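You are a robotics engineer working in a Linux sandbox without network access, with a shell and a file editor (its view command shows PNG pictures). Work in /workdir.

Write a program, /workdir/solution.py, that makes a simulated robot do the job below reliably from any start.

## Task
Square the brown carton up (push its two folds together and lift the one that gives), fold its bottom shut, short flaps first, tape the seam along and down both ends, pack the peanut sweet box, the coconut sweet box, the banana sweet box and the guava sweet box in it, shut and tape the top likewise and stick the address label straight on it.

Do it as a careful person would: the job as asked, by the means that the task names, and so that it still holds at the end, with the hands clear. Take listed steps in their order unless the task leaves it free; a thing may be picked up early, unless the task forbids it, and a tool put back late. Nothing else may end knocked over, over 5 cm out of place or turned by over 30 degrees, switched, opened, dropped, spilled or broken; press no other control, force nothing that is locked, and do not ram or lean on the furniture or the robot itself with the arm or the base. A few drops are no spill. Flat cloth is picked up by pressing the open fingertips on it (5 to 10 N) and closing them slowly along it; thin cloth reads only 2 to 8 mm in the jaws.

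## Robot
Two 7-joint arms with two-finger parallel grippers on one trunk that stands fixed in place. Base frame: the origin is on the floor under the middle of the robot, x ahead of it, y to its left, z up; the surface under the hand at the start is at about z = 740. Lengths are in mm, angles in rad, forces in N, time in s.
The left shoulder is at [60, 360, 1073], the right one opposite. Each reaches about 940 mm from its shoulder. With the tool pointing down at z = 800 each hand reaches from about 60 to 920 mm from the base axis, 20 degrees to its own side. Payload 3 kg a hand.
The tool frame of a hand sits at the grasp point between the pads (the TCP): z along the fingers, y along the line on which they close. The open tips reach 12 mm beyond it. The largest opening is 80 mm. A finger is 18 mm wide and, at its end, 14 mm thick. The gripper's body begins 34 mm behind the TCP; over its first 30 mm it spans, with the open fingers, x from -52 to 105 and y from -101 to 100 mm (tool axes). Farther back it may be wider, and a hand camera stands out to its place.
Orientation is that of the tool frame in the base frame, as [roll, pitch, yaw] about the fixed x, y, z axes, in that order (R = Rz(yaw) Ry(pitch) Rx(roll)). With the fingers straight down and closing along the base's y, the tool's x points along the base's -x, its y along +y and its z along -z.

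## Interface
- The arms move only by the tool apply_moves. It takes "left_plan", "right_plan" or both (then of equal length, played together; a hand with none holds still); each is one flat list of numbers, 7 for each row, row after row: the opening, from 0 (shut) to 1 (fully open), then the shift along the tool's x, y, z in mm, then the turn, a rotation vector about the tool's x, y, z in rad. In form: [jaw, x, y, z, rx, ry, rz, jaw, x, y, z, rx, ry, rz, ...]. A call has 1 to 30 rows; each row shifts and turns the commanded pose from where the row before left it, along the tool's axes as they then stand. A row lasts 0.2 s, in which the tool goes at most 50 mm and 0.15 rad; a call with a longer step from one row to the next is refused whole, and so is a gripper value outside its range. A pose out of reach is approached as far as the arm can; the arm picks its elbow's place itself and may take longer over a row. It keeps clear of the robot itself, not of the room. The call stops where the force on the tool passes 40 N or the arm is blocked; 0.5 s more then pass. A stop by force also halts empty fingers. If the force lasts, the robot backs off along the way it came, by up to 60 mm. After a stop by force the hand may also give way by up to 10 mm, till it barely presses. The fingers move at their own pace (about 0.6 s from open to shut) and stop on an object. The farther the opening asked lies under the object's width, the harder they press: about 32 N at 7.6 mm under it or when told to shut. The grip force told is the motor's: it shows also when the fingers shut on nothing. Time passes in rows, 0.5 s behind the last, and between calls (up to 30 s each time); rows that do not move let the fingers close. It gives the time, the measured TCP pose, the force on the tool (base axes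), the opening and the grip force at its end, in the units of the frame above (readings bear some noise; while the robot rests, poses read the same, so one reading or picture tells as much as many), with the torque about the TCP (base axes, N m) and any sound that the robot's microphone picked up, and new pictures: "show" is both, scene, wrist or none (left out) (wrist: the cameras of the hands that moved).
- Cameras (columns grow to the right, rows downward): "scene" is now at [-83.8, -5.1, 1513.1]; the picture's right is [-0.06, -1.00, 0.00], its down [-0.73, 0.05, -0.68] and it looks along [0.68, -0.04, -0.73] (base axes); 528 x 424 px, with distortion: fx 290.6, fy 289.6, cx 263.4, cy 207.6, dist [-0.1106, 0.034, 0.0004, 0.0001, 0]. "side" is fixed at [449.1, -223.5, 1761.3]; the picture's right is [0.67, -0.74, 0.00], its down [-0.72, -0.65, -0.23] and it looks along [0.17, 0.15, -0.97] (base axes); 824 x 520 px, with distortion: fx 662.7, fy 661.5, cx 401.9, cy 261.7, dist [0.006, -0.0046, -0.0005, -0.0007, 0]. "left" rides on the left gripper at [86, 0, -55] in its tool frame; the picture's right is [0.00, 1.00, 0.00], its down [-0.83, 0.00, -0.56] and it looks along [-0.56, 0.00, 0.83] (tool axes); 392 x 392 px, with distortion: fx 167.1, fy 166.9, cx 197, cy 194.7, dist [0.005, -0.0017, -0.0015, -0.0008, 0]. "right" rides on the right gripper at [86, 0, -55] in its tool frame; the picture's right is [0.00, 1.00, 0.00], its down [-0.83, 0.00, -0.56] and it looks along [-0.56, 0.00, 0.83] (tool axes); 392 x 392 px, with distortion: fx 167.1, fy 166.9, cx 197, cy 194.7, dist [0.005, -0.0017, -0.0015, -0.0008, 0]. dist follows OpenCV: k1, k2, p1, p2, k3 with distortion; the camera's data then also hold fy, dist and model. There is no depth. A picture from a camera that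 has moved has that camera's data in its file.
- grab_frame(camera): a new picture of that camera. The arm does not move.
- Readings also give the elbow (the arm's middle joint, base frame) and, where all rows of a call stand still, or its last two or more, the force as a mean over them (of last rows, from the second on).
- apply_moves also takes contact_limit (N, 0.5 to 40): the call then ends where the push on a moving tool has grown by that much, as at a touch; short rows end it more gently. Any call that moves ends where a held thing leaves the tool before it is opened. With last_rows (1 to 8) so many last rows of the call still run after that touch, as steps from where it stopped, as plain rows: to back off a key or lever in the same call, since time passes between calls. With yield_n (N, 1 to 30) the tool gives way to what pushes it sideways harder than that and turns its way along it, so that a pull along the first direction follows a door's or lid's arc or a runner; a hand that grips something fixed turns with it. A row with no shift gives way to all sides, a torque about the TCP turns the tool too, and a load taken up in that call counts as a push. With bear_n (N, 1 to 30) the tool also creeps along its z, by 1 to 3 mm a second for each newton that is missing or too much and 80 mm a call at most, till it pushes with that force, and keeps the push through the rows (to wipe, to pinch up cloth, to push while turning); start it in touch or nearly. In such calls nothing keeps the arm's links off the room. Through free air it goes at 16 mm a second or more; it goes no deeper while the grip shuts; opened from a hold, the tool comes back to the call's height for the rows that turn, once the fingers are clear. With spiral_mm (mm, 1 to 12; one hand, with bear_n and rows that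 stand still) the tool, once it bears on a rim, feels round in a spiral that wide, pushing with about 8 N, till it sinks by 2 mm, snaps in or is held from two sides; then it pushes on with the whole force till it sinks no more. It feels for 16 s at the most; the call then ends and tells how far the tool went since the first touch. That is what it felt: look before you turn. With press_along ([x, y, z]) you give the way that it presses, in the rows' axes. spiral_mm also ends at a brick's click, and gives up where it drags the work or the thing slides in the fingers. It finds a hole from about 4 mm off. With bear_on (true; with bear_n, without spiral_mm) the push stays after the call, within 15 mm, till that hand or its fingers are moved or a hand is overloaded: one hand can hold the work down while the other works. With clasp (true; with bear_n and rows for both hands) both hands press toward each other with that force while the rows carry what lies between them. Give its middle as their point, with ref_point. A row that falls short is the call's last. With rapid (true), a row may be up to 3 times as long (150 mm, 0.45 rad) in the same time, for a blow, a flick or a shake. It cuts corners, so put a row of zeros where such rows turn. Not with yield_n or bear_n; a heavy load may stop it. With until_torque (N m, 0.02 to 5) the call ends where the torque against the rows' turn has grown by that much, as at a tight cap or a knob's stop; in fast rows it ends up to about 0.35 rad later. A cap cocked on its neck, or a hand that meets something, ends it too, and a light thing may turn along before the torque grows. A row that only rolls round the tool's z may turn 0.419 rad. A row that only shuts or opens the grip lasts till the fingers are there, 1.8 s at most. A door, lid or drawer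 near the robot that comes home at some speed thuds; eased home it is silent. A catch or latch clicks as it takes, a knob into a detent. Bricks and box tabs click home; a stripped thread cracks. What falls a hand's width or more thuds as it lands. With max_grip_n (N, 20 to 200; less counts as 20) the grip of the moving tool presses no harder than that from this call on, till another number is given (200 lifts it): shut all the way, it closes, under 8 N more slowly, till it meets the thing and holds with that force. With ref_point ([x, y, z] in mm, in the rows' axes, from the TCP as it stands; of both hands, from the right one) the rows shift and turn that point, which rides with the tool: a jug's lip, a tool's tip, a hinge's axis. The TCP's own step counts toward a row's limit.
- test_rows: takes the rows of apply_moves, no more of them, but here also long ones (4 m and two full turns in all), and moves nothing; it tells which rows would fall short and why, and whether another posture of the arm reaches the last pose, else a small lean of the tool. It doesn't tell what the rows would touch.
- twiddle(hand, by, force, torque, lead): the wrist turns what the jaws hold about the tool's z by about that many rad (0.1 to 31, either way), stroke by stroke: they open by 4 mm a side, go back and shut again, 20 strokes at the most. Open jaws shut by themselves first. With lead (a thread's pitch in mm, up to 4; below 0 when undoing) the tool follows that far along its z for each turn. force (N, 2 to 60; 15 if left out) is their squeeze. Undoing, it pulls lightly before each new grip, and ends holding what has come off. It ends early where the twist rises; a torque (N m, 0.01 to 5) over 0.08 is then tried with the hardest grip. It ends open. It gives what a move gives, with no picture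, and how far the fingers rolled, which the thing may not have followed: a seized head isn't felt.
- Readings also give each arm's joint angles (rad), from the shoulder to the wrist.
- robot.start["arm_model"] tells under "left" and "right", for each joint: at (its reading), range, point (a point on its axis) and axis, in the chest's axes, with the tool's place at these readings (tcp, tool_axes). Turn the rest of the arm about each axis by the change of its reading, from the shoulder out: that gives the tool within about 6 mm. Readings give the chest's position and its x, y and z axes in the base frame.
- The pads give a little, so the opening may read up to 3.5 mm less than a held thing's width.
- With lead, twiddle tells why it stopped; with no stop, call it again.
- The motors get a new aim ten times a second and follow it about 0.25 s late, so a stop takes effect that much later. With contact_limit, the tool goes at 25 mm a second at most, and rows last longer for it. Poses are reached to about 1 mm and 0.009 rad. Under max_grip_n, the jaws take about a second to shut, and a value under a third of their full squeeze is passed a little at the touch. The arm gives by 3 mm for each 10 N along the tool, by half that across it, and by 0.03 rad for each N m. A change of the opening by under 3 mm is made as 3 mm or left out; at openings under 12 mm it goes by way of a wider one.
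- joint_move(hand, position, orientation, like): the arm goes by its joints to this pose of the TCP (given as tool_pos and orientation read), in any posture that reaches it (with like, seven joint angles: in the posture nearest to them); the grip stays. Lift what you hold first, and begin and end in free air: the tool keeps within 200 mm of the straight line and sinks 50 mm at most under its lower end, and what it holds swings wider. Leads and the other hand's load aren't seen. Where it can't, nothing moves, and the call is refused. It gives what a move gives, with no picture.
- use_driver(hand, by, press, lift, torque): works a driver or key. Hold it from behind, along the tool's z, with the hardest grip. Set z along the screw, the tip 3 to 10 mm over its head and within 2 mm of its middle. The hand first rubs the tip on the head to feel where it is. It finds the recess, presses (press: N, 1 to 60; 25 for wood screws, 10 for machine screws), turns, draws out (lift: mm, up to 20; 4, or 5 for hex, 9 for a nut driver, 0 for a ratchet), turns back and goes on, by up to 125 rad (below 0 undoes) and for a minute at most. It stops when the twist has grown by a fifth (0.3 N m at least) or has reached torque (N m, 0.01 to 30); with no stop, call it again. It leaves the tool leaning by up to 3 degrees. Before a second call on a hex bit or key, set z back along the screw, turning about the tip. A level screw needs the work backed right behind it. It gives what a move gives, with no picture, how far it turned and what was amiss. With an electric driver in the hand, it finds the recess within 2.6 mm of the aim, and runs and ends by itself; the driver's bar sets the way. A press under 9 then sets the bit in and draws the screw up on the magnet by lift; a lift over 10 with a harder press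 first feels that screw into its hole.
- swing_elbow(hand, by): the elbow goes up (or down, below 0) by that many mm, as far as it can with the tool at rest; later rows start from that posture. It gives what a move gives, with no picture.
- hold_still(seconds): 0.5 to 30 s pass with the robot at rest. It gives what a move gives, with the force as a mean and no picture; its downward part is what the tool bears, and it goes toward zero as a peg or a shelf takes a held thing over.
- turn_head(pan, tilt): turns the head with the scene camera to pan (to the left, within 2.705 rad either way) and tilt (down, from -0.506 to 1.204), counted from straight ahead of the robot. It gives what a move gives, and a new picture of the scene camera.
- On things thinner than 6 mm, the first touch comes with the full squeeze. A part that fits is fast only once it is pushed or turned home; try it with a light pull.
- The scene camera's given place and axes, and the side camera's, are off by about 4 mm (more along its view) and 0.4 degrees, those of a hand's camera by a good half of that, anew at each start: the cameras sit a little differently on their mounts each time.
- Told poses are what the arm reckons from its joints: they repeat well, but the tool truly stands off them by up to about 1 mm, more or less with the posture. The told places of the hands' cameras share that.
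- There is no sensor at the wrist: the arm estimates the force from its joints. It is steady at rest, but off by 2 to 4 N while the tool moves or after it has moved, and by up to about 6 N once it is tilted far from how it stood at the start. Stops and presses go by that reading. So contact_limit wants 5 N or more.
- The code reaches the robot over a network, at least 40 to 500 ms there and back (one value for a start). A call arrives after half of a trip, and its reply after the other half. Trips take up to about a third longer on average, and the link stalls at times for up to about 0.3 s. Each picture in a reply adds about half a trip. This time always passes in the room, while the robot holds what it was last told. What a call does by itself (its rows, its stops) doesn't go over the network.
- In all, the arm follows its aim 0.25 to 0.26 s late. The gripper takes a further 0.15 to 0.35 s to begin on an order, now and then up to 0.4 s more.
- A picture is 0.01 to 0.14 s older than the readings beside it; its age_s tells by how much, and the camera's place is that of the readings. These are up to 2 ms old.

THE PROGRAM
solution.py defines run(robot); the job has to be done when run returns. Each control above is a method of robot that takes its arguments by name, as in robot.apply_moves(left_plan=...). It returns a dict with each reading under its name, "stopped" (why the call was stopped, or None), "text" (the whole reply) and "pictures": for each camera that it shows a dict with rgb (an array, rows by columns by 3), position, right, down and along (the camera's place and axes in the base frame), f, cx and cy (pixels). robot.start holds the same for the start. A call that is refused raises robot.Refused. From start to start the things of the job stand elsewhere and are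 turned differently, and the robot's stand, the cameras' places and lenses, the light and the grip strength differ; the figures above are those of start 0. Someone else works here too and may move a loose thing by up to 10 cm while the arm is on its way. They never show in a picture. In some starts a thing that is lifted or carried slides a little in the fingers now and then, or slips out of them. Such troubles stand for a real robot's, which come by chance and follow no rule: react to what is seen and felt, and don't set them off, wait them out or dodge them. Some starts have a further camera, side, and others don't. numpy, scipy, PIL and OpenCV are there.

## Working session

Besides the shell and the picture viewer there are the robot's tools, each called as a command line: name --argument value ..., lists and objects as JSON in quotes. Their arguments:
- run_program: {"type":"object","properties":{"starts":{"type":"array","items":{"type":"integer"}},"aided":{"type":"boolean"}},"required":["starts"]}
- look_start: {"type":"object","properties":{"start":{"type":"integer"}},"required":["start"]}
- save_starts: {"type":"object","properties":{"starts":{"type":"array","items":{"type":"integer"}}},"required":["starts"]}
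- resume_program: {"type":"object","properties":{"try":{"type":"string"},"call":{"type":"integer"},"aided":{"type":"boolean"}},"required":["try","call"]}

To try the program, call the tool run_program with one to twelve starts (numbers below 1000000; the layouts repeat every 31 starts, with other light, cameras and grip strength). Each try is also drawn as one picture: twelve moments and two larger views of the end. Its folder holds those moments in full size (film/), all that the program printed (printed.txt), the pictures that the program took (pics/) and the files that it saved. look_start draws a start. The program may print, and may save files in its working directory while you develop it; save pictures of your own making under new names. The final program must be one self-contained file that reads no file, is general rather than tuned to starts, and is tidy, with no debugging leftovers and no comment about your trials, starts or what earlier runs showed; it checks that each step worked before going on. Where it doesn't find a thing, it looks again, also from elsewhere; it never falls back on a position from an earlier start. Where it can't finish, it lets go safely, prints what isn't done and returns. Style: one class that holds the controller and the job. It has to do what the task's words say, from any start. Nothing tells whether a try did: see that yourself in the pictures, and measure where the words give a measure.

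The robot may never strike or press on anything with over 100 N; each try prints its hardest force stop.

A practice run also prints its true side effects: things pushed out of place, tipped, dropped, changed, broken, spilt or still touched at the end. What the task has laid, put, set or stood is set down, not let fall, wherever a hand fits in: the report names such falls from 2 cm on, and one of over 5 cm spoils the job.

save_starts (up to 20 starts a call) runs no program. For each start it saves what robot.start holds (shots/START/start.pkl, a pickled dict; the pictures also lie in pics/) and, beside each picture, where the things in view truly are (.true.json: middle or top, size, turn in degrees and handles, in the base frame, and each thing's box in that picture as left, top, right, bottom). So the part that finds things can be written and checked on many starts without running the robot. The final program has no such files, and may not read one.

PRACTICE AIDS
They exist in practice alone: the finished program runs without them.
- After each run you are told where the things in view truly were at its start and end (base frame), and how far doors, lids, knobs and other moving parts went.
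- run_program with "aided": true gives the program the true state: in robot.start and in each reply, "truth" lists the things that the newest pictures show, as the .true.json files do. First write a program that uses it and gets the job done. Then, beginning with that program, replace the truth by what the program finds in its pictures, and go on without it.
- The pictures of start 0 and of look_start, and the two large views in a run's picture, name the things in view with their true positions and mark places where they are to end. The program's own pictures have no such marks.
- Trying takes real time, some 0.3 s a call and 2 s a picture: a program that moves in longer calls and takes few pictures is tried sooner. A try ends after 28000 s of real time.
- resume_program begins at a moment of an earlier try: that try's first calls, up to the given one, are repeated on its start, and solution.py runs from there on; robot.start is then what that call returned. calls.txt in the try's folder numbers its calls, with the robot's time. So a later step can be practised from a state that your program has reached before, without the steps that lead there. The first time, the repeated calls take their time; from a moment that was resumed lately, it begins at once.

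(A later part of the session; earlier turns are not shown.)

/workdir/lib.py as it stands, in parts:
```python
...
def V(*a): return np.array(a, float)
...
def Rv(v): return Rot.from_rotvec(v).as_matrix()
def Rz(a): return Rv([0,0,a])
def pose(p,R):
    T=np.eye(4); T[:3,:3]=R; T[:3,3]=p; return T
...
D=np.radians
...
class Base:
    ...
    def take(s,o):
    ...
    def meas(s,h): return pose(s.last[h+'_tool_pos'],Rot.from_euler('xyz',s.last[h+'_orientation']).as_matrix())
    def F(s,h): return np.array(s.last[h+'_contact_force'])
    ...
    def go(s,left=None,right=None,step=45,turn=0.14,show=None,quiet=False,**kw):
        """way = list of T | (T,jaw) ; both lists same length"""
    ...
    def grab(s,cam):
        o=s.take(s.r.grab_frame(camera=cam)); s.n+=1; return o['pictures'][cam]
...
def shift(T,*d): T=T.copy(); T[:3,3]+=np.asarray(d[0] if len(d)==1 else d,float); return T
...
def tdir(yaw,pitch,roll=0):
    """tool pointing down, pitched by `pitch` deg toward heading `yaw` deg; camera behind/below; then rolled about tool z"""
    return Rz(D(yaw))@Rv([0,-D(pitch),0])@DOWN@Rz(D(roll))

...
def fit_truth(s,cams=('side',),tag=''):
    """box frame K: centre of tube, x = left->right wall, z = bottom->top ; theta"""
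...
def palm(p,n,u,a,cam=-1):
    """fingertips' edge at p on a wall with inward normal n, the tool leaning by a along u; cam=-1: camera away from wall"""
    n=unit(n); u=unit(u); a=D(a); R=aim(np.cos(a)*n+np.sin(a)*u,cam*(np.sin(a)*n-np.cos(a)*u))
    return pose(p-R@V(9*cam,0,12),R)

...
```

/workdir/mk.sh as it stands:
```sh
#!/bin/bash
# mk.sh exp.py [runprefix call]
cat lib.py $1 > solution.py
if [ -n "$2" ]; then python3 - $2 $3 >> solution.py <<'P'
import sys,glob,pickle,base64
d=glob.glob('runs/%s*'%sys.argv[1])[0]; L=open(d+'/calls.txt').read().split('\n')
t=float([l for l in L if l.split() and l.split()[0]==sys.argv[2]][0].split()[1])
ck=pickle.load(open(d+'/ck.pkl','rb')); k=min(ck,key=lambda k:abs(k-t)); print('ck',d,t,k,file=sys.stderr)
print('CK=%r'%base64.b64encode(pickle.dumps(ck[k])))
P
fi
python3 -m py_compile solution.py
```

View /workdir/v/a.png

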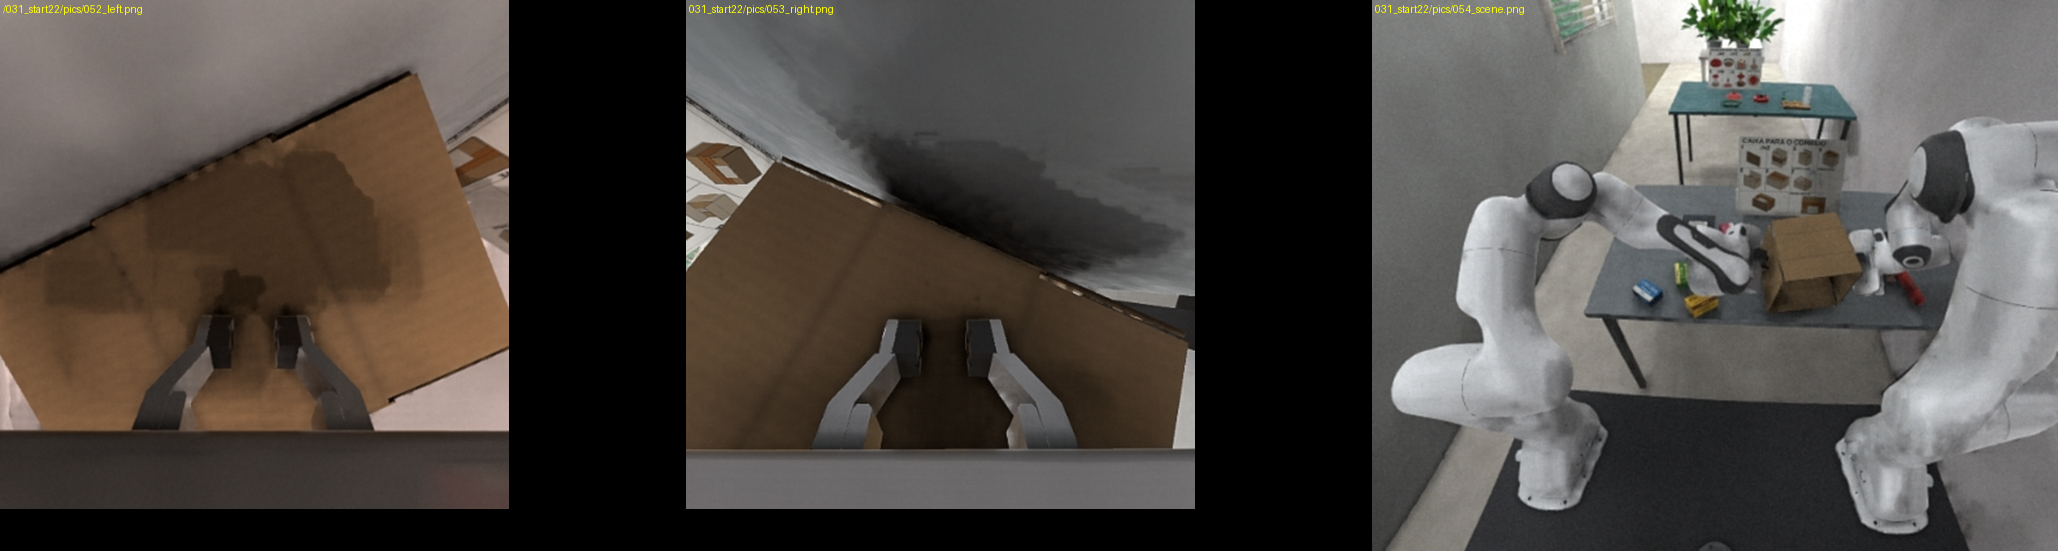

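```bash
cd /workdir && cat > exp/e26.py <<'E'

def run(robot):
    s=Base(robot); q=dict(quiet=True)
    def cen():
        s.truth={}; s.grab('side'); t=s.truth
        for n,o in(('brown carton front top flap',0),('brown carton left top flap',1),('brown carton',2)):
            if n in t: return o,t[n]['centre']
    P=V(556,-200,752.5)
    tests={'edge-x40':(tdir(0,-40)@np.eye(3),V(9,0,12),.25),'edge+x20':(tdir(0,20),V(-9,0,12),.25),'flat':(tdir(0,0),V(0,0,12),.25),
           'outer20':(Rv([D(20),0,0])@tdir(0,0),None,0.05)}
    tests['edge-x40']=(palm(V(0,0,0),V(0,0,-1),V(-1,0,0),40,-1)[:3,:3],V(-9,0,12),.25)
    tests['edge+x20']=(tdir(0,20),V(9,0,12),.25)
    d=1
    for n,(R,pt,j) in tests.items():
        if pt is None: pt=min((V(0,y,12) for y in(-15,15)),key=lambda p:(R@p)[2])
        T=pose(P-R@pt,R)
        s.go(right=[(shift(T,0,0,80),j),shift(T,0,0,8)],**q); f0=s.F('right')
        s.go(right=shift(T,0,0,-5),step=3,**q); a=cen(); f1=s.F('right')
        s.go(right=shift(T,20*d,0,-5),step=2,**q); b=cen(); f2=s.F('right')
        print(n,d,'press',f1-f0,'drag',f2-f0,a,b,'err',s.meas('right')[:3,3]-s.cmd['right'][:3,3])
        s.go(right=shift(T,20*d,0,80),**q); d=-d
E
./mk.sh exp/e26.py && python3 dry.py 22
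```

```text
edge-x40 1 press [0. 0. 0.] drag [0. 0. 0.] (0, [645.0, -106.0, 742.0]) (0, [645.0, -106.0, 742.0]) err [ 0. -0. -0.]
edge+x20 -1 press [0. 0. 0.] drag [0. 0. 0.] (0, [645.0, -106.0, 742.0]) (0, [645.0, -106.0, 742.0]) err [-0. -0. -0.]
flat 1 press [0. 0. 0.] drag [0. 0. 0.] (0, [645.0, -106.0, 742.0]) (0, [645.0, -106.0, 742.0]) err [-0. -0. -0.]
outer20 -1 press [0. 0. 0.] drag [0. 0. 0.] (0, [645.0, -106.0, 742.0]) (0, [645.0, -106.0, 742.0]) err [-0. -0. -0.]
```

run_program --starts '[22]' --aided true

```text
start 22: the program ran to its end; ended at 30 s after 24 calls; force stops 0; side effects: none; picture: runs/032_start22/film.png
truly, at the start (base frame, mm): brown carton middle [556.0, -105.0, 742.0], turned -90.0 degrees; peanut sweet box middle [448.0, 73.0, 759.0], turned -55.0 degrees; brown carton inside top [512.0, -105.0, 818.0], turned -90.0 degrees; coconut sweet box middle [478.0, 246.0, 757.0], turned -126.0 degrees; banana sweet box middle [556.0, 143.0, 755.0], turned -169.0 degrees; guava sweet box middle [770.0, 1.0, 758.0], turned 15.0 degrees; address label middle [713.0, 110.0, 815.0], turned -90.0 degrees; brown carton back top flap middle [644.0, -256.0, 751.0], turned to 0.0 degrees (shut 90.0, open 0.0); brown carton back wall middle [555.0, -255.0, 751.0], turned to 178.0 degrees (shut 90.0, open 0.0); label feeder middle [746.0, 110.0, 777.0], turned -90.0 degrees; brown carton back bottom flap middle [466.0, -255.0, 751.0], turned to 0.0 degrees (shut 90.0, open 0.0); brown carton front top flap middle [645.0, -106.0, 742.0], turned to 0.0 degrees (shut 90.0, open 0.0); brown carton left top flap middle [641.0, -76.0, 748.0], turned to 0.0 degrees (shut 90.0, open 0.0); brown carton left wall middle [556.0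, -75.0, 748.0], turned to 2.0 degrees (shut 90.0, open 0.0); brown carton front bottom flap middle [467.0, -105.0, 742.0], turned to 0.0 degrees (shut 90.0, open 0.0); red tape gun middle [614.0, -566.0, 769.0], turned 10.0 degrees
truly, at the end (base frame, mm): brown carton middle [558.0, -104.0, 742.0], turned -90.0 degrees; peanut sweet box middle [448.0, 73.0, 759.0], turned -55.0 degrees; brown carton inside top [513.0, -104.0, 818.0], turned -90.0 degrees; coconut sweet box middle [478.0, 246.0, 757.0], turned -126.0 degrees; banana sweet box middle [556.0, 143.0, 755.0], turned -169.0 degrees; guava sweet box middle [770.0, 1.0, 758.0], turned 15.0 degrees; address label middle [713.0, 110.0, 815.0], turned -90.0 degrees; brown carton back wall middle [557.0, -254.0, 751.0], turned to 178.0 degrees (shut 90.0, open 0.0); brown carton back bottom flap middle [469.0, -253.0, 751.0], turned to 0.0 degrees (shut 90.0, open 0.0); brown carton front bottom flap middle [469.0, -103.0, 742.0], turned to 0.0 degrees (shut 90.0, open 0.0); brown carton left wall middle [558.0, -74.0, 748.0], turned to 2.0 degrees (shut 90.0, open 0.0); brown carton back top flap middle [646.0, -254.0, 751.0], turned to 0.0 degrees (shut 90.0, open 0.0); brown carton left bottom flap middle [473.0, -73.0, 748.0], turned to 0.0 degrees (shut 90.0, open 0.0); brown carton front top flap middle [647.0, -104.0, 742.0], turned to 0.0 degrees (shut 90.0, open 0.0); brown carton left top flap middle [643.0, -74.0, 748.0], turned to 0.0 degrees (shut 90.0, open 0.0); label feeder middle [746.0, 110.0, 777.0], turned -90.0 degrees
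truly, parts that move: brown carton back top flap turns from 90 (shut) to 0 (open) degrees: 0 at the start, 0 to 0 on the way, 0 at the end; brown carton back wall turns from 90 (shut) to 0 (open) degrees: 178 at the start, 178 to 178 on the way, 178 at the end; brown carton back bottom flap turns from 90 (shut) to 0 (open) degrees: 0 at the start, 0 to 0 on the way, 0 at the end; brown carton front top flap turns from 90 (shut) to 0 (open) degrees: 0 at the start, 0 to 0 on the way, 0 at the end; brown carton left top flap turns from 90 (shut) to 0 (open) degrees: 0 at the start, 0 to 0 on the way, 0 at the end; brown carton left wall turns from 90 (shut) to 0 (open) degrees: 2 at the start, 2 to 2 on the way, 2 at the end; brown carton front bottom flap turns from 90 (shut) to 0 (open) degrees: 0 at the start, 0 to 0 on the way, 0 at the end; brown carton left bottom flap turns from 90 (shut) to 0 (open) degrees: 0 at the start, 0 to 0 on the way, 0 at the end
edge-x40 1 press [-5.7 -2.4 13.2] drag [-5.7 -0.9 11.7] (0, [645.0, -106.0, 742.0]) (0, [664.0, -105.0, 742.0]) err [-0.919  1.4    4.822]
edge+x20 -1 press [-1.3 -1.3 11.8] drag [4.4 1.6 9. ] (0, [664.0, -105.0, 742.0]) (0, [647.0, -104.0, 742.0]) err [1.547 0.6   5.046]
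flat 1 press [-4.3 -1.5 11. ] drag [-4.1  1.4 10.5] (0, [645.0, -104.0, 742.0]) (0, [665.0, -104.0, 742.0]) err [-0.6  0.8  5. ]
outer20 -1 press [-4.   0.4 10.2] drag [2.7 0.6 6.9] (0, [665.0, -104.0, 742.0]) (0, [648.0, -104.0, 742.0]) err [ 1.8   -0.391  4.493]
```

```bash
cd /workdir && cat > exp/e27.py <<'E'

def run(robot):
    s=Base(robot); q=dict(quiet=True)
    def cen():
        s.truth={}; s.grab('side'); t=s.truth
        return [t[n]['centre'][:2] if n in t else None for n in('brown carton front top flap','brown carton back top flap')]
    R=palm(V(0,0,0),V(0,0,-1),V(-1,0,0),40,-1)[:3,:3]; pt=V(-9,0,12)
    d=1
    for n,P,dz in(('left',V(556,-110,751.3),-5),('left',V(556,-110,751.3),-1.5),('back',V(556,-200,752.5),-1.5),('back',V(556,-200,752.5),-3)):
        T=pose(P-R@pt,R)
        s.go(right=[(shift(T,0,0,40),.25),shift(T,0,0,8)],**q); f0=s.F('right')
        s.go(right=shift(T,0,0,dz),step=3,**q); a=cen(); f1=s.F('right')
        s.go(right=shift(T,20*d,0,dz),step=2,**q); b=cen(); f2=s.F('right')
        print(n,d,'press',f1-f0,'drag',f2-f0,a,b,'err',s.meas('right')[:3,3]-s.cmd['right'][:3,3])
        s.go(right=shift(T,20*d,0,40),**q); d=-d
E
./mk.sh exp/e27.py && python3 dry.py 22
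```

```text
left 1 press [0. 0. 0.] drag [0. 0. 0.] [[645.0, -106.0], [644.0, -256.0]] [[645.0, -106.0], [644.0, -256.0]] err [ 0. -0.  0.]
left -1 press [0. 0. 0.] drag [0. 0. 0.] [[645.0, -106.0], [644.0, -256.0]] [[645.0, -106.0], [644.0, -256.0]] err [ 0. -0.  0.]
back 1 press [0. 0. 0.] drag [0. 0. 0.] [[645.0, -106.0], [644.0, -256.0]] [[645.0, -106.0], [644.0, -256.0]] err [ 0. -0.  0.]
back -1 press [0. 0. 0.] drag [0. 0. 0.] [[645.0, -106.0], [644.0, -256.0]] [[645.0, -106.0], [644.0, -256.0]] err [ 0. -0.  0.]
```

run_program --starts '[22]' --aided true

```text
start 22: the program ran to its end; ended at 26 s after 24 calls; force stops 0; side effects: none; picture: runs/033_start22/film.png
truly, at the start (base frame, mm): brown carton middle [556.0, -105.0, 742.0], turned -90.0 degrees; peanut sweet box middle [448.0, 73.0, 759.0], turned -55.0 degrees; brown carton inside top [512.0, -105.0, 818.0], turned -90.0 degrees; coconut sweet box middle [478.0, 246.0, 757.0], turned -126.0 degrees; banana sweet box middle [556.0, 143.0, 755.0], turned -169.0 degrees; guava sweet box middle [770.0, 1.0, 758.0], turned 15.0 degrees; address label middle [713.0, 110.0, 815.0], turned -90.0 degrees; brown carton back top flap middle [644.0, -256.0, 751.0], turned to 0.0 degrees (shut 90.0, open 0.0); brown carton back wall middle [555.0, -255.0, 751.0], turned to 178.0 degrees (shut 90.0, open 0.0); label feeder middle [746.0, 110.0, 777.0], turned -90.0 degrees; brown carton back bottom flap middle [466.0, -255.0, 751.0], turned to 0.0 degrees (shut 90.0, open 0.0); brown carton front top flap middle [645.0, -106.0, 742.0], turned to 0.0 degrees (shut 90.0, open 0.0); brown carton left top flap middle [641.0, -76.0, 748.0], turned to 0.0 degrees (shut 90.0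, open 0.0); brown carton left wall middle [556.0, -75.0, 748.0], turned to 2.0 degrees (shut 90.0, open 0.0); brown carton front bottom flap middle [467.0, -105.0, 742.0], turned to 0.0 degrees (shut 90.0, open 0.0); red tape gun middle [614.0, -566.0, 769.0], turned 10.0 degrees
truly, at the end (base frame, mm): brown carton middle [554.0, -104.0, 742.0], turned -90.0 degrees; peanut sweet box middle [448.0, 73.0, 759.0], turned -55.0 degrees; brown carton inside top [510.0, -104.0, 818.0], turned -90.0 degrees; coconut sweet box middle [478.0, 246.0, 757.0], turned -126.0 degrees; banana sweet box middle [556.0, 143.0, 755.0], turned -169.0 degrees; guava sweet box middle [770.0, 1.0, 758.0], turned 15.0 degrees; address label middle [713.0, 110.0, 815.0], turned -90.0 degrees; brown carton back wall middle [554.0, -254.0, 751.0], turned to 178.0 degrees (shut 90.0, open 0.0); brown carton back bottom flap middle [465.0, -254.0, 751.0], turned to 0.0 degrees (shut 90.0, open 0.0); brown carton back top flap middle [643.0, -254.0, 751.0], turned to 0.0 degrees (shut 90.0, open 0.0); brown carton front bottom flap middle [465.0, -104.0, 742.0], turned to 0.0 degrees (shut 90.0, open 0.0); brown carton left wall middle [554.0, -74.0, 748.0], turned to 2.0 degrees (shut 90.0, open 0.0); brown carton left bottom flap middle [469.0, -74.0, 748.0], turned to 0.0 degrees (shut 90.0, open 0.0); brown carton front top flap middle [643.0, -104.0, 742.0], turned to 0.0 degrees (shut 90.0, open 0.0); brown carton left top flap middle [639.0, -74.0, 748.0], turned to 0.0 degrees (shut 90.0, open 0.0); label feeder middle [746.0, 110.0, 777.0], turned -90.0 degrees
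truly, parts that move: brown carton back top flap turns from 90 (shut) to 0 (open) degrees: 0 at the start, 0 to 0 on the way, 0 at the end; brown carton back wall turns from 90 (shut) to 0 (open) degrees: 178 at the start, 178 to 178 on the way, 178 at the end; brown carton back bottom flap turns from 90 (shut) to 0 (open) degrees: 0 at the start, 0 to 0 on the way, 0 at the end; brown carton front top flap turns from 90 (shut) to 0 (open) degrees: 0 at the start, 0 to 0 on the way, 0 at the end; brown carton left top flap turns from 90 (shut) to 0 (open) degrees: 0 at the start, 0 to 0 on the way, 0 at the end; brown carton left wall turns from 90 (shut) to 0 (open) degrees: 2 at the start, 2 to 2 on the way, 2 at the end; brown carton front bottom flap turns from 90 (shut) to 0 (open) degrees: 0 at the start, 0 to 0 on the way, 0 at the end; brown carton left bottom flap turns from 90 (shut) to 0 (open) degrees: 0 at the start, 0 to 0 on the way, 0 at the end
left 1 press [-4.9 -1.2 12.8] drag [-5.1  1.4 10.7] [[645.0, -106.0], [644.0, -256.0]] [[665.0, -105.0], [663.0, -255.0]] err [-0.519  1.8    4.722]
left -1 press [-1.9 -0.4  3.8] drag [2.  0.2 3.5] [[665.0, -105.0], [663.0, -255.0]] [[648.0, -104.0], [647.0, -254.0]] err [1.581 0.4   1.622]
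back 1 press [ 0.6 -0.5  2.8] drag [-1.1  0.4  3.3] [[647.0, -104.0], [646.0, -254.0]] [[660.0, -104.0], [660.0, -253.0]] err [-0.119  0.7    1.422]
back -1 press [-3.3 -1.5  9. ] drag [ 2.8 -0.1  7.9] [[660.0, -104.0], [660.0, -253.0]] [[643.0, -104.0], [643.0, -254.0]] err [2.081 0.    3.022]
```

```bash
cd /workdir && cat > exp/e25.py <<'E'

def run(robot):
    s=Base(robot); q=dict(quiet=True); sg={'left':1,'right':-1}
    K,th=fit_truth(s,tag='start'); c=V(554,-234,819); ex=K[:3,0]; ez=K[:3,2]
    u=D(25); U=np.sin(u)*ez-np.cos(u)*V(0,0,1); m=c+V(0,0,10)+ex*10/np.tan(D(th))
    G=lambda h,d:palm(m-sg[h]*ex*d,sg[h]*ex,U,40,-1)
    for d in(109,107.5):
        s.go(**{h:G(h,d) for h in H},step=1.5,**q); fit_truth(s,tag=d)
    for v in(V(10,0,0),V(-10,0,0),V(0,0,10),V(0,0,10)):
        s.go(**{h:shift(s.cmd[h],v) for h in H},step=2,**q); fit_truth(s,tag=v)
    s.take(robot.hold_still(seconds=3)); fit_truth(s,tag='later')
    s.go(right=shift(s.cmd['right'],0,0,-20),step=2,**q); fit_truth(s,tag='right down')
    s.go(right=shift(s.cmd['right'],0,2,0),step=.3,**q); fit_truth(s,tag='right in')
    s.go(right=shift(s.cmd['right'],0,2,0),step=.3,**q); fit_truth(s,tag='right in')
E
./mk.sh exp/e25.py 030 26 && python3 dry.py 22
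```

```text
ck runs/030_start22 67.0 67.0
```

resume_program --try "030_start22" --call 26 --aided true

```text
start 22: the program ran to its end; ended at 88 s after 21 calls; force stops 0; side effects: parcel right is still touched; parcel left is still touched; picture: runs/034_start22/film.png
truly, at the start (base frame, mm): brown carton middle [556.0, -105.0, 742.0], turned -90.0 degrees; peanut sweet box middle [448.0, 73.0, 759.0], turned -55.0 degrees; brown carton inside top [512.0, -105.0, 818.0], turned -90.0 degrees; coconut sweet box middle [478.0, 246.0, 757.0], turned -126.0 degrees; banana sweet box middle [556.0, 143.0, 755.0], turned -169.0 degrees; guava sweet box middle [770.0, 1.0, 758.0], turned 15.0 degrees; address label middle [713.0, 110.0, 815.0], turned -90.0 degrees; brown carton back top flap middle [644.0, -256.0, 751.0], turned to 0.0 degrees (shut 90.0, open 0.0); brown carton back wall middle [555.0, -255.0, 751.0], turned to 178.0 degrees (shut 90.0, open 0.0); label feeder middle [746.0, 110.0, 777.0], turned -90.0 degrees; brown carton back bottom flap middle [466.0, -255.0, 751.0], turned to 0.0 degrees (shut 90.0, open 0.0); brown carton front top flap middle [645.0, -106.0, 742.0], turned to 0.0 degrees (shut 90.0, open 0.0); brown carton left top flap middle [641.0, -76.0, 748.0], turned to 0.0 degrees (shut 90.0, open 0.0); brown carton left wall middle [556.0, -75.0, 748.0], turned to 2.0 degrees (shut 90.0, open 0.0); brown carton front bottom flap middle [467.0, -105.0, 742.0], turned to 0.0 degrees (shut 90.0, open 0.0); red tape gun middle [614.0, -566.0, 769.0], turned 10.0 degrees
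truly, at the end (base frame, mm): brown carton middle [562.0, -214.0, 746.0], turned -85.0 degrees; peanut sweet box middle [448.0, 73.0, 759.0], turned -55.0 degrees; coconut sweet box middle [478.0, 246.0, 757.0], turned -126.0 degrees; banana sweet box middle [556.0, 143.0, 755.0], turned -169.0 degrees; guava sweet box middle [770.0, 1.0, 758.0], turned 15.0 degrees; address label middle [713.0, 110.0, 815.0], turned -90.0 degrees; brown carton right wall middle [572.0, -335.0, 825.0], turned to 76.3 degrees (shut 90.0, open 0.0); brown carton left wall middle [554.0, -123.0, 818.0], turned to 76.3 degrees (shut 90.0, open 0.0); brown carton right bottom flap middle [487.0, -343.0, 825.0], turned to 0.0 degrees (shut 90.0, open 0.0); brown carton left top flap middle [638.0, -115.0, 818.0], turned to 0.0 degrees (shut 90.0, open 0.0); brown carton left bottom flap middle [469.0, -130.0, 818.0], turned to -0.0 degrees (shut 90.0, open 0.0); brown carton right top flap middle [656.0, -328.0, 825.0], turned to 0.0 degrees (shut 90.0, open 0.0); brown carton back wall middle [564.0, -244.0, 896.0], turned to 103.8 degrees (shut 90.0, open 0.0); brown carton back bottom flap middle [476.0, -251.0, 896.0], turned to 0.0 degrees (shut 90.0, open 0.0); brown carton back top flap middle [653.0, -236.0, 896.0], turned to 0.0 degrees (shut 90.0, open 0.0); brown carton front top flap middle [650.0, -207.0, 746.0], turned to 0.1 degrees (shut 90.0, open 0.0)
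truly, parts that move: brown carton back top flap turns from 90 (shut) to 0 (open) degrees: 0 at the start, 0 to 0 on the way, 0 at the end; brown carton back wall turns from 90 (shut) to 0 (open) degrees: 178 at the start, 95.3 to 178 on the way, 103.8 at the end; brown carton back bottom flap turns from 90 (shut) to 0 (open) degrees: 0 at the start, 0 to 0 on the way, 0 at the end; brown carton front top flap turns from 90 (shut) to 0 (open) degrees: 0 at the start, 0 to 0.1 on the way, 0.1 at the end; brown carton left top flap turns from 90 (shut) to 0 (open) degrees: 0 at the start, 0 to 0 on the way, 0 at the end; brown carton left wall turns from 90 (shut) to 0 (open) degrees: 2 at the start, 2 to 84.7 on the way, 76.3 at the end; brown carton front bottom flap turns from 90 (shut) to 0 (open) degrees: 0 at the start, 0 to 0.3 on the way, 0.3 at the end; brown carton right wall turns from 90 (shut) to 0 (open) degrees: 84.7 at the start, 76.3 to 84.7 on the way, 76.3 at the end
 == start c=[ 554. -234.  819.] x=[-0.01 -1.   -0.  ] z=[ 1.   -0.01 -0.  ] th=84.7 kB=0 kt=0 ft=0 lB=-0 lt=0 rB=0 rt=0 Fl [ 1.1 -0.5 -0.6] Fr [-2.4 -1.1 -2.4]
 == 109 c=[ 554. -234.  819.] x=[-0.01 -1.   -0.  ] z=[ 1.   -0.01 -0.  ] th=84.5 kB=0 kt=0 fB=0 lB=-0 lt=0 rB=0 rt=0 Fl [ 2.2  1.3 -0.1] Fr [-1.  -1.7 -2.4]
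 == 107.5 c=[ 558. -234.  819.] x=[ 0.03 -1.   -0.  ] z=[ 1.    0.03 -0.  ] th=84.5 kB=0 kt=0 ft=0 lB=-0 lt=0 rB=0 rt=0 Fl [ 2.2  3.5 -0.5] Fr [-1.4 -3.7 -2.6]
 == [10.  0.  0.] c=[ 558. -234.  819.] x=[ 0.04 -1.   -0.  ] z=[ 1.    0.04 -0.  ] th=84.5 kB=0 kt=0 ft=0 lB=-0 lt=0 rB=0 rt=0 Fl [ 2.   2.8 -1. ] Fr [-1.4 -3.6 -1.8]
 == [-10.   0.   0.] c=[ 558. -234.  819.] x=[ 0.04 -1.   -0.  ] z=[1.   0.04 0.  ] th=84.5 kB=0 kt=0 ft=0 lB=-0 lt=0 rB=0 rt=0 Fl [ 4.7  1.9 -1. ] Fr [ 0.3 -3.1 -1.5]
 == [ 0.  0. 10.] c=[ 557. -233.  819.] x=[ 0.03 -1.    0.  ] z=[ 1.    0.03 -0.  ] th=84.5 kB=0 kt=0 ft=0 lB=-0 lt=0 rB=0 rt=0 Fl [ 2.9  1.3 -2.4] Fr [-0.3 -4.6 -2.8]
 == [ 0.  0. 10.] c=[ 557. -232.  819.] x=[ 0.03 -1.    0.  ] z=[ 1.    0.03 -0.  ] th=84.6 kB=0 kt=0 ft=0 lB=-0 lt=0 rB=0 rt=0 Fl [ 2.5  2.2 -1.1] Fr [-1.2 -5.1 -1.9]
 == later c=[ 557. -233.  819.] x=[ 0.03 -1.    0.  ] z=[ 1.    0.03 -0.  ] th=84.6 kB=0 kt=0 ft=0 lB=-0 lt=0 rB=0 rt=0 Fl [ 2.5  1.7 -1.1] Fr [-1.1 -5.1 -1.8]
 == right down c=[ 558. -232.  818.] x=[ 0.04 -1.    0.  ] z=[1.   0.04 0.  ] th=83.5 kB=0 kt=0 fB=0 lB=-0 lt=0 rB=0 rt=0 Fl [ 2.8  0.4 -1.3] Fr [-0.6 -3.4 -1.8]
 == right in c=[ 560. -231.  818.] x=[ 0.06 -1.   -0.  ] z=[ 1.    0.06 -0.  ] th=81.3 kB=0 kt=0 ft=0 lB=-0 lt=0 rB=0 rt=0 Fl [ 2.5  1.6 -1.1] Fr [-0.6 -4.7 -2.1]
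 == right in c=[ 563. -229.  821.] x=[ 0.08 -1.    0.04] z=[ 1.    0.08 -0.  ] th=76.3 kB=0 kt=0 ft=0 lB=-0 lt=0 rB=0 rt=0 Fl [ 2.3  1.  -1.1] Fr [-0.7 -3.9 -2.3]
```

```bash
cd /workdir && cat > exp/e28.py <<'E'

def run(robot):
    s=Base(robot); q=dict(quiet=True); sg={'left':1,'right':-1}
    C=pose([556,-105,740],Rz(D(-90.4)))
    P=lambda *a:(C@V(*a,1))[:3]
    A=V(-9,-40,12); B=V(-9,40,12)
    def hook(x,z,tilt=15,pt=A):
        R=Rv(-D(tilt)*C[:3,0])@tdir(89.6-45,0); y=20 if pt is A else 20-56
        return pose(P(x,y,z)-R@pt,R)
    K,th=fit_truth(s,tag='start')
    x0=(np.linalg.inv(C)@K)[0,3]-75*np.cos(D(th))+40
    top=lambda t,lead=0,dz=-3:hook(x0+150*np.cos(D(t))-lead,7+150*np.sin(D(t))+dz,-4,B)
    s.go(right=[top(th,0,10),top(th,0,-2)],step=5,**q); fit_truth(s,tag='press')
    s.go(right=[top(92,2,-3)],step=5,**q); fit_truth(s,tag='92')
    s.go(right=[top(t,np.interp(t,[90,105],[2,4]),np.interp(t,[100,132],[-4,-1])) for t in np.linspace(95,132,8)],step=16,**q); fit_truth(s,tag='132')
    s.take(robot.hold_still(seconds=20)); fit_truth(s,tag='held')
    s.go(right=[top(t,0,0) for t in np.linspace(132,88,8)]+[top(88,0,40)],step=16,**q); K,th=fit_truth(s,tag='rest')
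    s.go(left=(pose([480,150,1020],tdir(-30,0)),.25),right=(pose([480,-400,1020],tdir(30,0)),.25),**q)
    K,th=fit_truth(s,tag='start'); c=K[:3,3]; ex=K[:3,0]; ez=K[:3,2]
    u=D(20); U=np.sin(u)*ez-np.cos(u)*V(0,0,1); m=c+V(0,0,10)+ex*10/np.tan(D(th))
    G=lambda h,d:palm(m-sg[h]*ex*d,sg[h]*ex,U,40,-1)
    s.go(**{h:[shift(G(h,140),0,0,110),G(h,135),G(h,118)] for h in H},**q)
    for d in(109,107.5):
        s.go(**{h:G(h,d) for h in H},step=1.5,**q); fit_truth(s,tag=d)
    for v in(V(10,0,0),V(-10,0,0),V(0,0,10)):
        s.go(**{h:shift(s.cmd[h],v) for h in H},step=2,**q); fit_truth(s,tag=v)
E
./mk.sh exp/e28.py 028 23 && python3 dry.py 22
```

```text
ck runs/028_start22 61.0 60.9
```

resume_program --try "028_start22" --call 23 --aided true

```text
start 22: the program ran to its end; ended at 107 s after 24 calls; force stops 0; side effects: parcel right is still touched; parcel left is still touched; picture: runs/035_start22/film.png
truly, at the start (base frame, mm): brown carton middle [556.0, -105.0, 742.0], turned -90.0 degrees; peanut sweet box middle [448.0, 73.0, 759.0], turned -55.0 degrees; brown carton inside top [512.0, -105.0, 818.0], turned -90.0 degrees; coconut sweet box middle [478.0, 246.0, 757.0], turned -126.0 degrees; banana sweet box middle [556.0, 143.0, 755.0], turned -169.0 degrees; guava sweet box middle [770.0, 1.0, 758.0], turned 15.0 degrees; address label middle [713.0, 110.0, 815.0], turned -90.0 degrees; brown carton back top flap middle [644.0, -256.0, 751.0], turned to 0.0 degrees (shut 90.0, open 0.0); brown carton back wall middle [555.0, -255.0, 751.0], turned to 178.0 degrees (shut 90.0, open 0.0); label feeder middle [746.0, 110.0, 777.0], turned -90.0 degrees; brown carton back bottom flap middle [466.0, -255.0, 751.0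], turned to 0.0 degrees (shut 90.0, open 0.0); brown carton front top flap middle [645.0, -106.0, 742.0], turned to 0.0 degrees (shut 90.0, open 0.0); brown carton left top flap middle [641.0, -76.0, 748.0], turned to 0.0 degrees (shut 90.0, open 0.0); brown carton left wall middle [556.0, -75.0, 748.0], turned to 2.0 degrees (shut 90.0, open 0.0); brown carton front bottom flap middle [467.0, -105.0, 742.0], turned to 0.0 degrees (shut 90.0, open 0.0); red tape gun middle [614.0, -566.0, 769.0], turned 10.0 degrees
truly, at the end (base frame, mm): brown carton middle [555.0, -229.0, 742.0], turned -90.0 degrees; peanut sweet box middle [448.0, 73.0, 759.0], turned -55.0 degrees; coconut sweet box middle [478.0, 246.0, 757.0], turned -126.0 degrees; banana sweet box middle [556.0, 143.0, 755.0], turned -169.0 degrees; guava sweet box middle [770.0, 1.0, 758.0], turned 15.0 degrees; address label middle [713.0, 110.0, 815.0], turned -90.0 degrees; brown carton left wall middle [555.0, -124.0, 819.0], turned to 88.1 degrees (shut 90.0, open 0.0); brown carton right wall middle [555.0, -338.0, 819.0], turned to 88.1 degrees (shut 90.0, open 0.0); brown carton right bottom flap middle [470.0, -338.0, 818.0], turned to 0.0 degrees (shut 90.0, open 0.0); brown carton left top flap middle [640.0, -124.0, 819.0], turned to 0.0 degrees (shut 90.0, open 0.0); brown carton left bottom flap middle [470.0, -124.0, 819.0], turned to -0.0 degrees (shut 90.0, open 0.0); brown carton right top flap middle [640.0, -338.0, 818.0], turned to 0.0 degrees (shut 90.0, open 0.0); brown carton back wall middle [555.0, -234.0, 895.0], turned to 91.9 degrees (shut 90.0, open 0.0); brown carton back bottom flap middle [466.0, -234.0, 895.0], turned to 0.2 degrees (shut 90.0, open 0.0); brown carton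 back top flap middle [644.0, -234.0, 895.0], turned to 0.0 degrees (shut 90.0, open 0.0); brown carton front top flap middle [644.0, -229.0, 742.0], turned to 0.1 degrees (shut 90.0, open 0.0)
truly, parts that move: brown carton back top flap turns from 90 (shut) to 0 (open) degrees: 0 at the start, 0 to 0 on the way, 0 at the end; brown carton back wall turns from 90 (shut) to 0 (open) degrees: 178 at the start, 46.2 to 178 on the way, 91.9 at the end; brown carton back bottom flap turns from 90 (shut) to 0 (open) degrees: 0 at the start, 0 to 0.2 on the way, 0.2 at the end; brown carton front top flap turns from 90 (shut) to 0 (open) degrees: 0 at the start, 0 to 0.1 on the way, 0.1 at the end; brown carton left top flap turns from 90 (shut) to 0 (open) degrees: 0 at the start, 0 to 0 on the way, 0 at the end; brown carton left wall turns from 90 (shut) to 0 (open) degrees: 2 at the start, 2 to 133.8 on the way, 88.1 at the end; brown carton front bottom flap turns from 90 (shut) to 0 (open) degrees: 0 at the start, 0 to 0.3 on the way, 0.3 at the end; brown carton right wall turns from 90 (shut) to 0 (open) degrees: 84.7 at the start, 84.6 to 133.8 on the way, 88.1 at the end
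 == start c=[ 554. -234.  819.] x=[-0.01 -1.   -0.  ] z=[ 1.   -0.01  0.  ] th=84.7 kB=0 kt=0 lB=-0 lt=0 rB=0 rt=0 Fl [ 0.7 -1.8 -2. ] Fr [-0.5  0.2 -0.3]
 == press c=[ 554. -234.  818.] x=[-0.01 -1.   -0.  ] z=[ 1.   -0.01  0.  ] th=84.6 kB=0 kt=0 fB=0 ft=0 lB=-0 rB=0 rt=0 Fl [ 0.7 -1.9 -2. ] Fr [-1.9  0.2  7.9]
 == 92 c=[ 554. -223.  818.] x=[-0.01 -1.    0.  ] z=[ 1.   -0.01  0.  ] th=93.1 kB=0 kt=0 fB=0 ft=0 lB=-0 rB=0 rt=0 Fl [ 0.8 -2.1 -1.8] Fr [-2.3  0.8  8.7]
 == 132 c=[ 554. -175.  798.] x=[-0.02 -1.    0.  ] z=[ 1.   -0.02 -0.  ] th=133.8 kB=0 kt=0 fB=0 ft=0 lB=-0 rB=0 rt=0 Fl [ 0.6 -2.1 -1.8] Fr [-0.5  0.8  0.3]
 == held c=[ 554. -175.  798.] x=[-0.02 -1.   -0.  ] z=[ 1.   -0.02 -0.  ] th=133.7 kB=0 kt=0 fB=0 ft=0 lB=-0 rB=0 rt=0 Fl [ 0.6 -2.2 -1.9] Fr [-0.6  1.1 -0.1]
 == rest c=[ 554. -232.  819.] x=[-0.01 -1.   -0.  ] z=[ 1.   -0.01 -0.  ] th=89.3 kB=0 kt=0 fB=0 lB=-0 lt=0 rB=0 rt=0 Fl [ 0.7 -2.4 -2. ] Fr [ 0.2  1.  -1.5]
 == start c=[ 554. -232.  819.] x=[-0.01 -1.   -0.  ] z=[ 1.   -0.01 -0.  ] th=89.3 kB=0 kt=0 fB=0 lB=-0 rB=0 rt=0 Fl [-0.5  0.  -1.1] Fr [ 0.8  0.8 -0.6]
 == 109 c=[ 554. -232.  819.] x=[-0.01 -1.   -0.  ] z=[ 1.   -0.01 -0.  ] th=89.3 kB=0 kt=0 fB=0 lB=-0 lt=0 rB=0 rt=0 Fl [ 1.9 -0.2 -0.7] Fr [-1.4 -0.8 -2.3]
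 == 107.5 c=[ 554. -232.  819.] x=[-0.01 -1.   -0.  ] z=[ 1.   -0.01 -0.  ] th=89.3 kB=0 kt=0 ft=0 lB=-0 lt=0 rB=0 rt=0 Fl [ 2.1  1.9 -0.5] Fr [-1.4 -3.4 -2.3]
 == [10.  0.  0.] c=[ 554. -231.  819.] x=[-0.01 -1.   -0.  ] z=[ 1.   -0.01 -0.  ] th=89.2 kB=0 kt=0 ft=0 lB=-0 lt=0 rB=0 rt=0 Fl [ 1.5  2.  -1.1] Fr [-0.8 -4.6 -1.4]
 == [-10.   0.   0.] c=[ 554. -232.  819.] x=[-0. -1. -0.] z=[ 1. -0.  0.] th=88.7 kB=0 kt=0 fB=0 lB=-0 lt=0 rB=0 rt=0 Fl [ 2.9  2.  -1.4] Fr [ 0.6 -3.9 -2.4]
 == [ 0.  0. 10.] c=[ 555. -231.  819.] x=[ 0. -1. -0.] z=[ 1.  0. -0.] th=88.1 kB=0 kt=0 ft=0 lB=-0 lt=0 rB=0 rt=0 Fl [ 2.2  2.6 -3.5] Fr [-1.3 -3.3 -2.9]
```

```bash
cd /workdir && tail -14 runs/035_start22/calls.txt | head -8; cat > exp/e29.py <<'E'

def run(robot):
    s=Base(robot); q=dict(quiet=True); sg={'left':1,'right':-1}
    K,th=fit_truth(s,tag='start'); c=K[:3,3]; ex=K[:3,0]; ez=K[:3,2]
    s.go(left=shift(s.cmd['left'],0,25,0),**q)
    s.go(right=shift(s.cmd['right'],0,10,0),step=2,**q); fit_truth(s,tag='touch')
    s.go(right=shift(s.cmd['right'],4,10,0),step=1,**q); fit_truth(s,tag='oblique r')
    s.go(right=shift(s.cmd['right'],0,-35,0),step=10,**q)
    s.go(left=shift(s.cmd['left'],0,-24,0),step=2,**q); fit_truth(s,tag='touch')
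    s.go(left=shift(s.cmd['left'],-4,-10,0),step=1,**q); K,th=fit_truth(s,tag='oblique l')
    s.go(left=shift(s.cmd['left'],0,10,0),step=10,**q); c=K[:3,3]; ex=K[:3,0]; ez=K[:3,2]
    u=D(20); U=np.sin(u)*ez-np.cos(u)*V(0,0,1); m=c+V(0,0,10)+ex*10/np.tan(D(th))
    G=lambda h,d:palm(m-sg[h]*ex*d,sg[h]*ex,U,40,-1)
    s.go(**{h:G(h,112) for h in H},step=5,**q)
    s.go(**{h:G(h,103) for h in H},step=5,**q); fit_truth(s,tag=103)
    for v in(V(10,0,0),V(0,0,10)):
        s.go(**{h:shift(s.cmd[h],v) for h in H},step=2,**q); fit_truth(s,tag=v)
E
```

```text
34 93.1 s grab_frame
35 95.3 s apply_moves
36 95.4 s grab_frame
37 99.1 s apply_moves
38 100.9 s apply_moves
39 101.0 s grab_frame
40 101.8 s apply_moves
41 101.9 s grab_frame
```

```bash
cd /workdir && ./mk.sh exp/e29.py 035 39 && python3 dry.py 22
```

```text
ck runs/035_start22 101.0 100.9
```

resume_program --try "035_start22" --call 39 --aided true

```text
start 22: the program ran to its end; ended at 121 s after 19 calls; force stops 0; side effects: parcel right is still touched; parcel left is still touched; picture: runs/036_start22/film.png
truly, at the start (base frame, mm): brown carton middle [556.0, -105.0, 742.0], turned -90.0 degrees; peanut sweet box middle [448.0, 73.0, 759.0], turned -55.0 degrees; brown carton inside top [512.0, -105.0, 818.0], turned -90.0 degrees; coconut sweet box middle [478.0, 246.0, 757.0], turned -126.0 degrees; banana sweet box middle [556.0, 143.0, 755.0], turned -169.0 degrees; guava sweet box middle [770.0, 1.0, 758.0], turned 15.0 degrees; address label middle [713.0, 110.0, 815.0], turned -90.0 degrees; brown carton back top flap middle [644.0, -256.0, 751.0], turned to 0.0 degrees (shut 90.0, open 0.0); brown carton back wall middle [555.0, -255.0, 751.0], turned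 to 178.0 degrees (shut 90.0, open 0.0); label feeder middle [746.0, 110.0, 777.0], turned -90.0 degrees; brown carton back bottom flap middle [466.0, -255.0, 751.0], turned to 0.0 degrees (shut 90.0, open 0.0); brown carton front top flap middle [645.0, -106.0, 742.0], turned to 0.0 degrees (shut 90.0, open 0.0); brown carton left top flap middle [641.0, -76.0, 748.0], turned to 0.0 degrees (shut 90.0, open 0.0); brown carton left wall middle [556.0, -75.0, 748.0], turned to 2.0 degrees (shut 90.0, open 0.0); brown carton front bottom flap middle [467.0, -105.0, 742.0], turned to 0.0 degrees (shut 90.0, open 0.0); red tape gun middle [614.0, -566.0, 769.0], turned 10.0 degrees
truly, at the end (base frame, mm): brown carton middle [564.0, -224.0, 760.0], turned -84.0 degrees; peanut sweet box middle [448.0, 73.0, 759.0], turned -55.0 degrees; coconut sweet box middle [478.0, 246.0, 757.0], turned -126.0 degrees; banana sweet box middle [556.0, 143.0, 755.0], turned -169.0 degrees; guava sweet box middle [770.0, 1.0, 758.0], turned 15.0 degrees; address label middle [713.0, 110.0, 815.0], turned -90.0 degrees; brown carton right wall middle [576.0, -344.0, 852.0], turned to 67.9 degrees (shut 90.0, open 0.0); brown carton left wall middle [556.0, -135.0, 817.0], turned to 67.9 degrees (shut 90.0, open 0.0); brown carton right bottom flap middle [492.0, -353.0, 852.0], turned to 0.0 degrees (shut 90.0, open 0.0); brown carton left top flap middle [640.0, -126.0, 817.0], turned to 0.0 degrees (shut 90.0, open 0.0); brown carton left bottom flap middle [471.0, -143.0, 817.0], turned to -0.0 degrees (shut 90.0, open 0.0); brown carton right top flap middle [661.0, -336.0, 852.0], turned to 0.0 degrees (shut 90.0, open 0.0); brown carton back wall middle [568.0, -255.0, 910.0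], turned to 112.1 degrees (shut 90.0, open 0.0); brown carton back bottom flap middle [479.0, -264.0, 910.0], turned to 0.2 degrees (shut 90.0, open 0.0); brown carton front top flap middle [653.0, -215.0, 760.0], turned to 0.1 degrees (shut 90.0, open 0.0); brown carton front bottom flap middle [476.0, -233.0, 760.0], turned to 0.3 degrees (shut 90.0, open 0.0)
truly, parts that move: brown carton back top flap turns from 90 (shut) to 0 (open) degrees: 0 at the start, 0 to 0 on the way, 0 at the end; brown carton back wall turns from 90 (shut) to 0 (open) degrees: 178 at the start, 46.2 to 178 on the way, 112.1 at the end; brown carton back bottom flap turns from 90 (shut) to 0 (open) degrees: 0 at the start, 0 to 0.2 on the way, 0.2 at the end; brown carton front top flap turns from 90 (shut) to 0 (open) degrees: 0 at the start, 0 to 0.1 on the way, 0.1 at the end; brown carton left top flap turns from 90 (shut) to 0 (open) degrees: 0 at the start, 0 to 0 on the way, 0 at the end; brown carton left wall turns from 90 (shut) to 0 (open) degrees: 2 at the start, 2 to 133.8 on the way, 67.9 at the end; brown carton front bottom flap turns from 90 (shut) to 0 (open) degrees: 0 at the start, 0 to 0.3 on the way, 0.3 at the end; brown carton right wall turns from 90 (shut) to 0 (open) degrees: 84.7 at the start, 67.9 to 133.8 on the way, 67.9 at the end
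 == start c=[ 554. -232.  819.] x=[-0.01 -1.   -0.  ] z=[ 1.   -0.01 -0.  ] th=89.3 kB=0 kt=0 fB=0 lB=-0 lt=0 rB=0 rt=0 Fl [ 1.8 -0.2 -0.9] Fr [-1.4 -0.7 -2.4]
 == touch c=[ 554. -222.  819.] x=[-0. -1. -0.] z=[ 1. -0. -0.] th=89.3 kB=0 kt=0 fB=0 lB=-0 lt=0 rB=0 rt=0 Fl [ 1.8  0.5 -1. ] Fr [-0.9 -0.8 -1.9]
 == oblique r c=[ 554. -211.  819.] x=[-0. -1. -0.] z=[ 1. -0. -0.] th=89.2 kB=0 kt=0 ft=0 lB=-0 lt=0 rB=0 rt=0 Fl [ 1.7  0.3 -1.3] Fr [-0.7 -0.4 -2.7]
 == touch c=[ 554. -228.  817.] x=[ 0. -1.  0.] z=[1. 0. 0.] th=78.1 kt=0 fB=0 ft=0 lB=-0 lt=0 rB=0 rt=0 Fl [ 2.4  1.2 -0.1] Fr [-1.   0.3 -1.4]
 == oblique l c=[ 553. -238.  817.] x=[ 0.02 -1.   -0.  ] z=[ 1.    0.02 -0.  ] th=75.3 kB=0 kt=0 ft=0 lB=-0 lt=0 rB=0 rt=0 Fl [ 2.8 -0.2 -1.6] Fr [-1.   0.2 -1.4]
 == 103 c=[ 560. -241.  832.] x=[ 0.1  -0.99  0.14] z=[ 1.   0.1 -0. ] th=69.4 kB=0 fB=0 ft=0 lB=-0 lt=0 rB=0 rt=0 Fl [ 3.9  2.9 -1.6] Fr [-0.5 -3.9 -3.1]
 == [10.  0.  0.] c=[ 567. -242.  832.] x=[ 0.1  -0.98  0.15] z=[ 0.99  0.1  -0.  ] th=68.9 kB=0 fB=0 ft=0 lB=-0 lt=0 rB=0 rt=0 Fl [ 1.7  2.4 -2.3] Fr [-0.7 -4.  -1.5]
 == [ 0.  0. 10.] c=[ 566. -240.  834.] x=[ 0.1  -0.98  0.17] z=[ 1.   0.1 -0. ] th=67.9 kB=0 fB=0 ft=0 lB=-0 lt=0 rB=0 rt=0 Fl [ 2.4  1.4 -3.5] Fr [ 0.  -1.8 -1.9]
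```

```bash
cd /workdir && cat > exp/e29.py <<'E'

def run(robot):
    s=Base(robot); q=dict(quiet=True); sg={'left':1,'right':-1}
    s.go(left=[shift(s.cmd['left'],0,25,0),shift(s.cmd['left'],0,150,150)],right=shift(s.cmd['right'],0,-20,20),**q)
    K,th=fit_truth(s,tag='start')
    for a,dx in((0,5),(5,-5),(15,5),(30,-5)):
        c=K[:3,3]; ex=K[:3,0]; ez=K[:3,2]
        G=lambda d:palm(c+V(0,0,30)+ex*d,-ex,V(0,0,-1),a,-1)
        s.go(right=G(120),**q)
        s.go(right=G(105),step=3,**q); fit_truth(s,tag='touch')
        s.go(right=shift(G(95),dx,0,0),step=1,**q); K,th=fit_truth(s,tag=(a,dx))
        s.go(right=shift(G(110),dx,0,0),**q)
E
./mk.sh exp/e29.py 035 39 && python3 dry.py 22
```

```text
ck runs/035_start22 101.0 100.9
```

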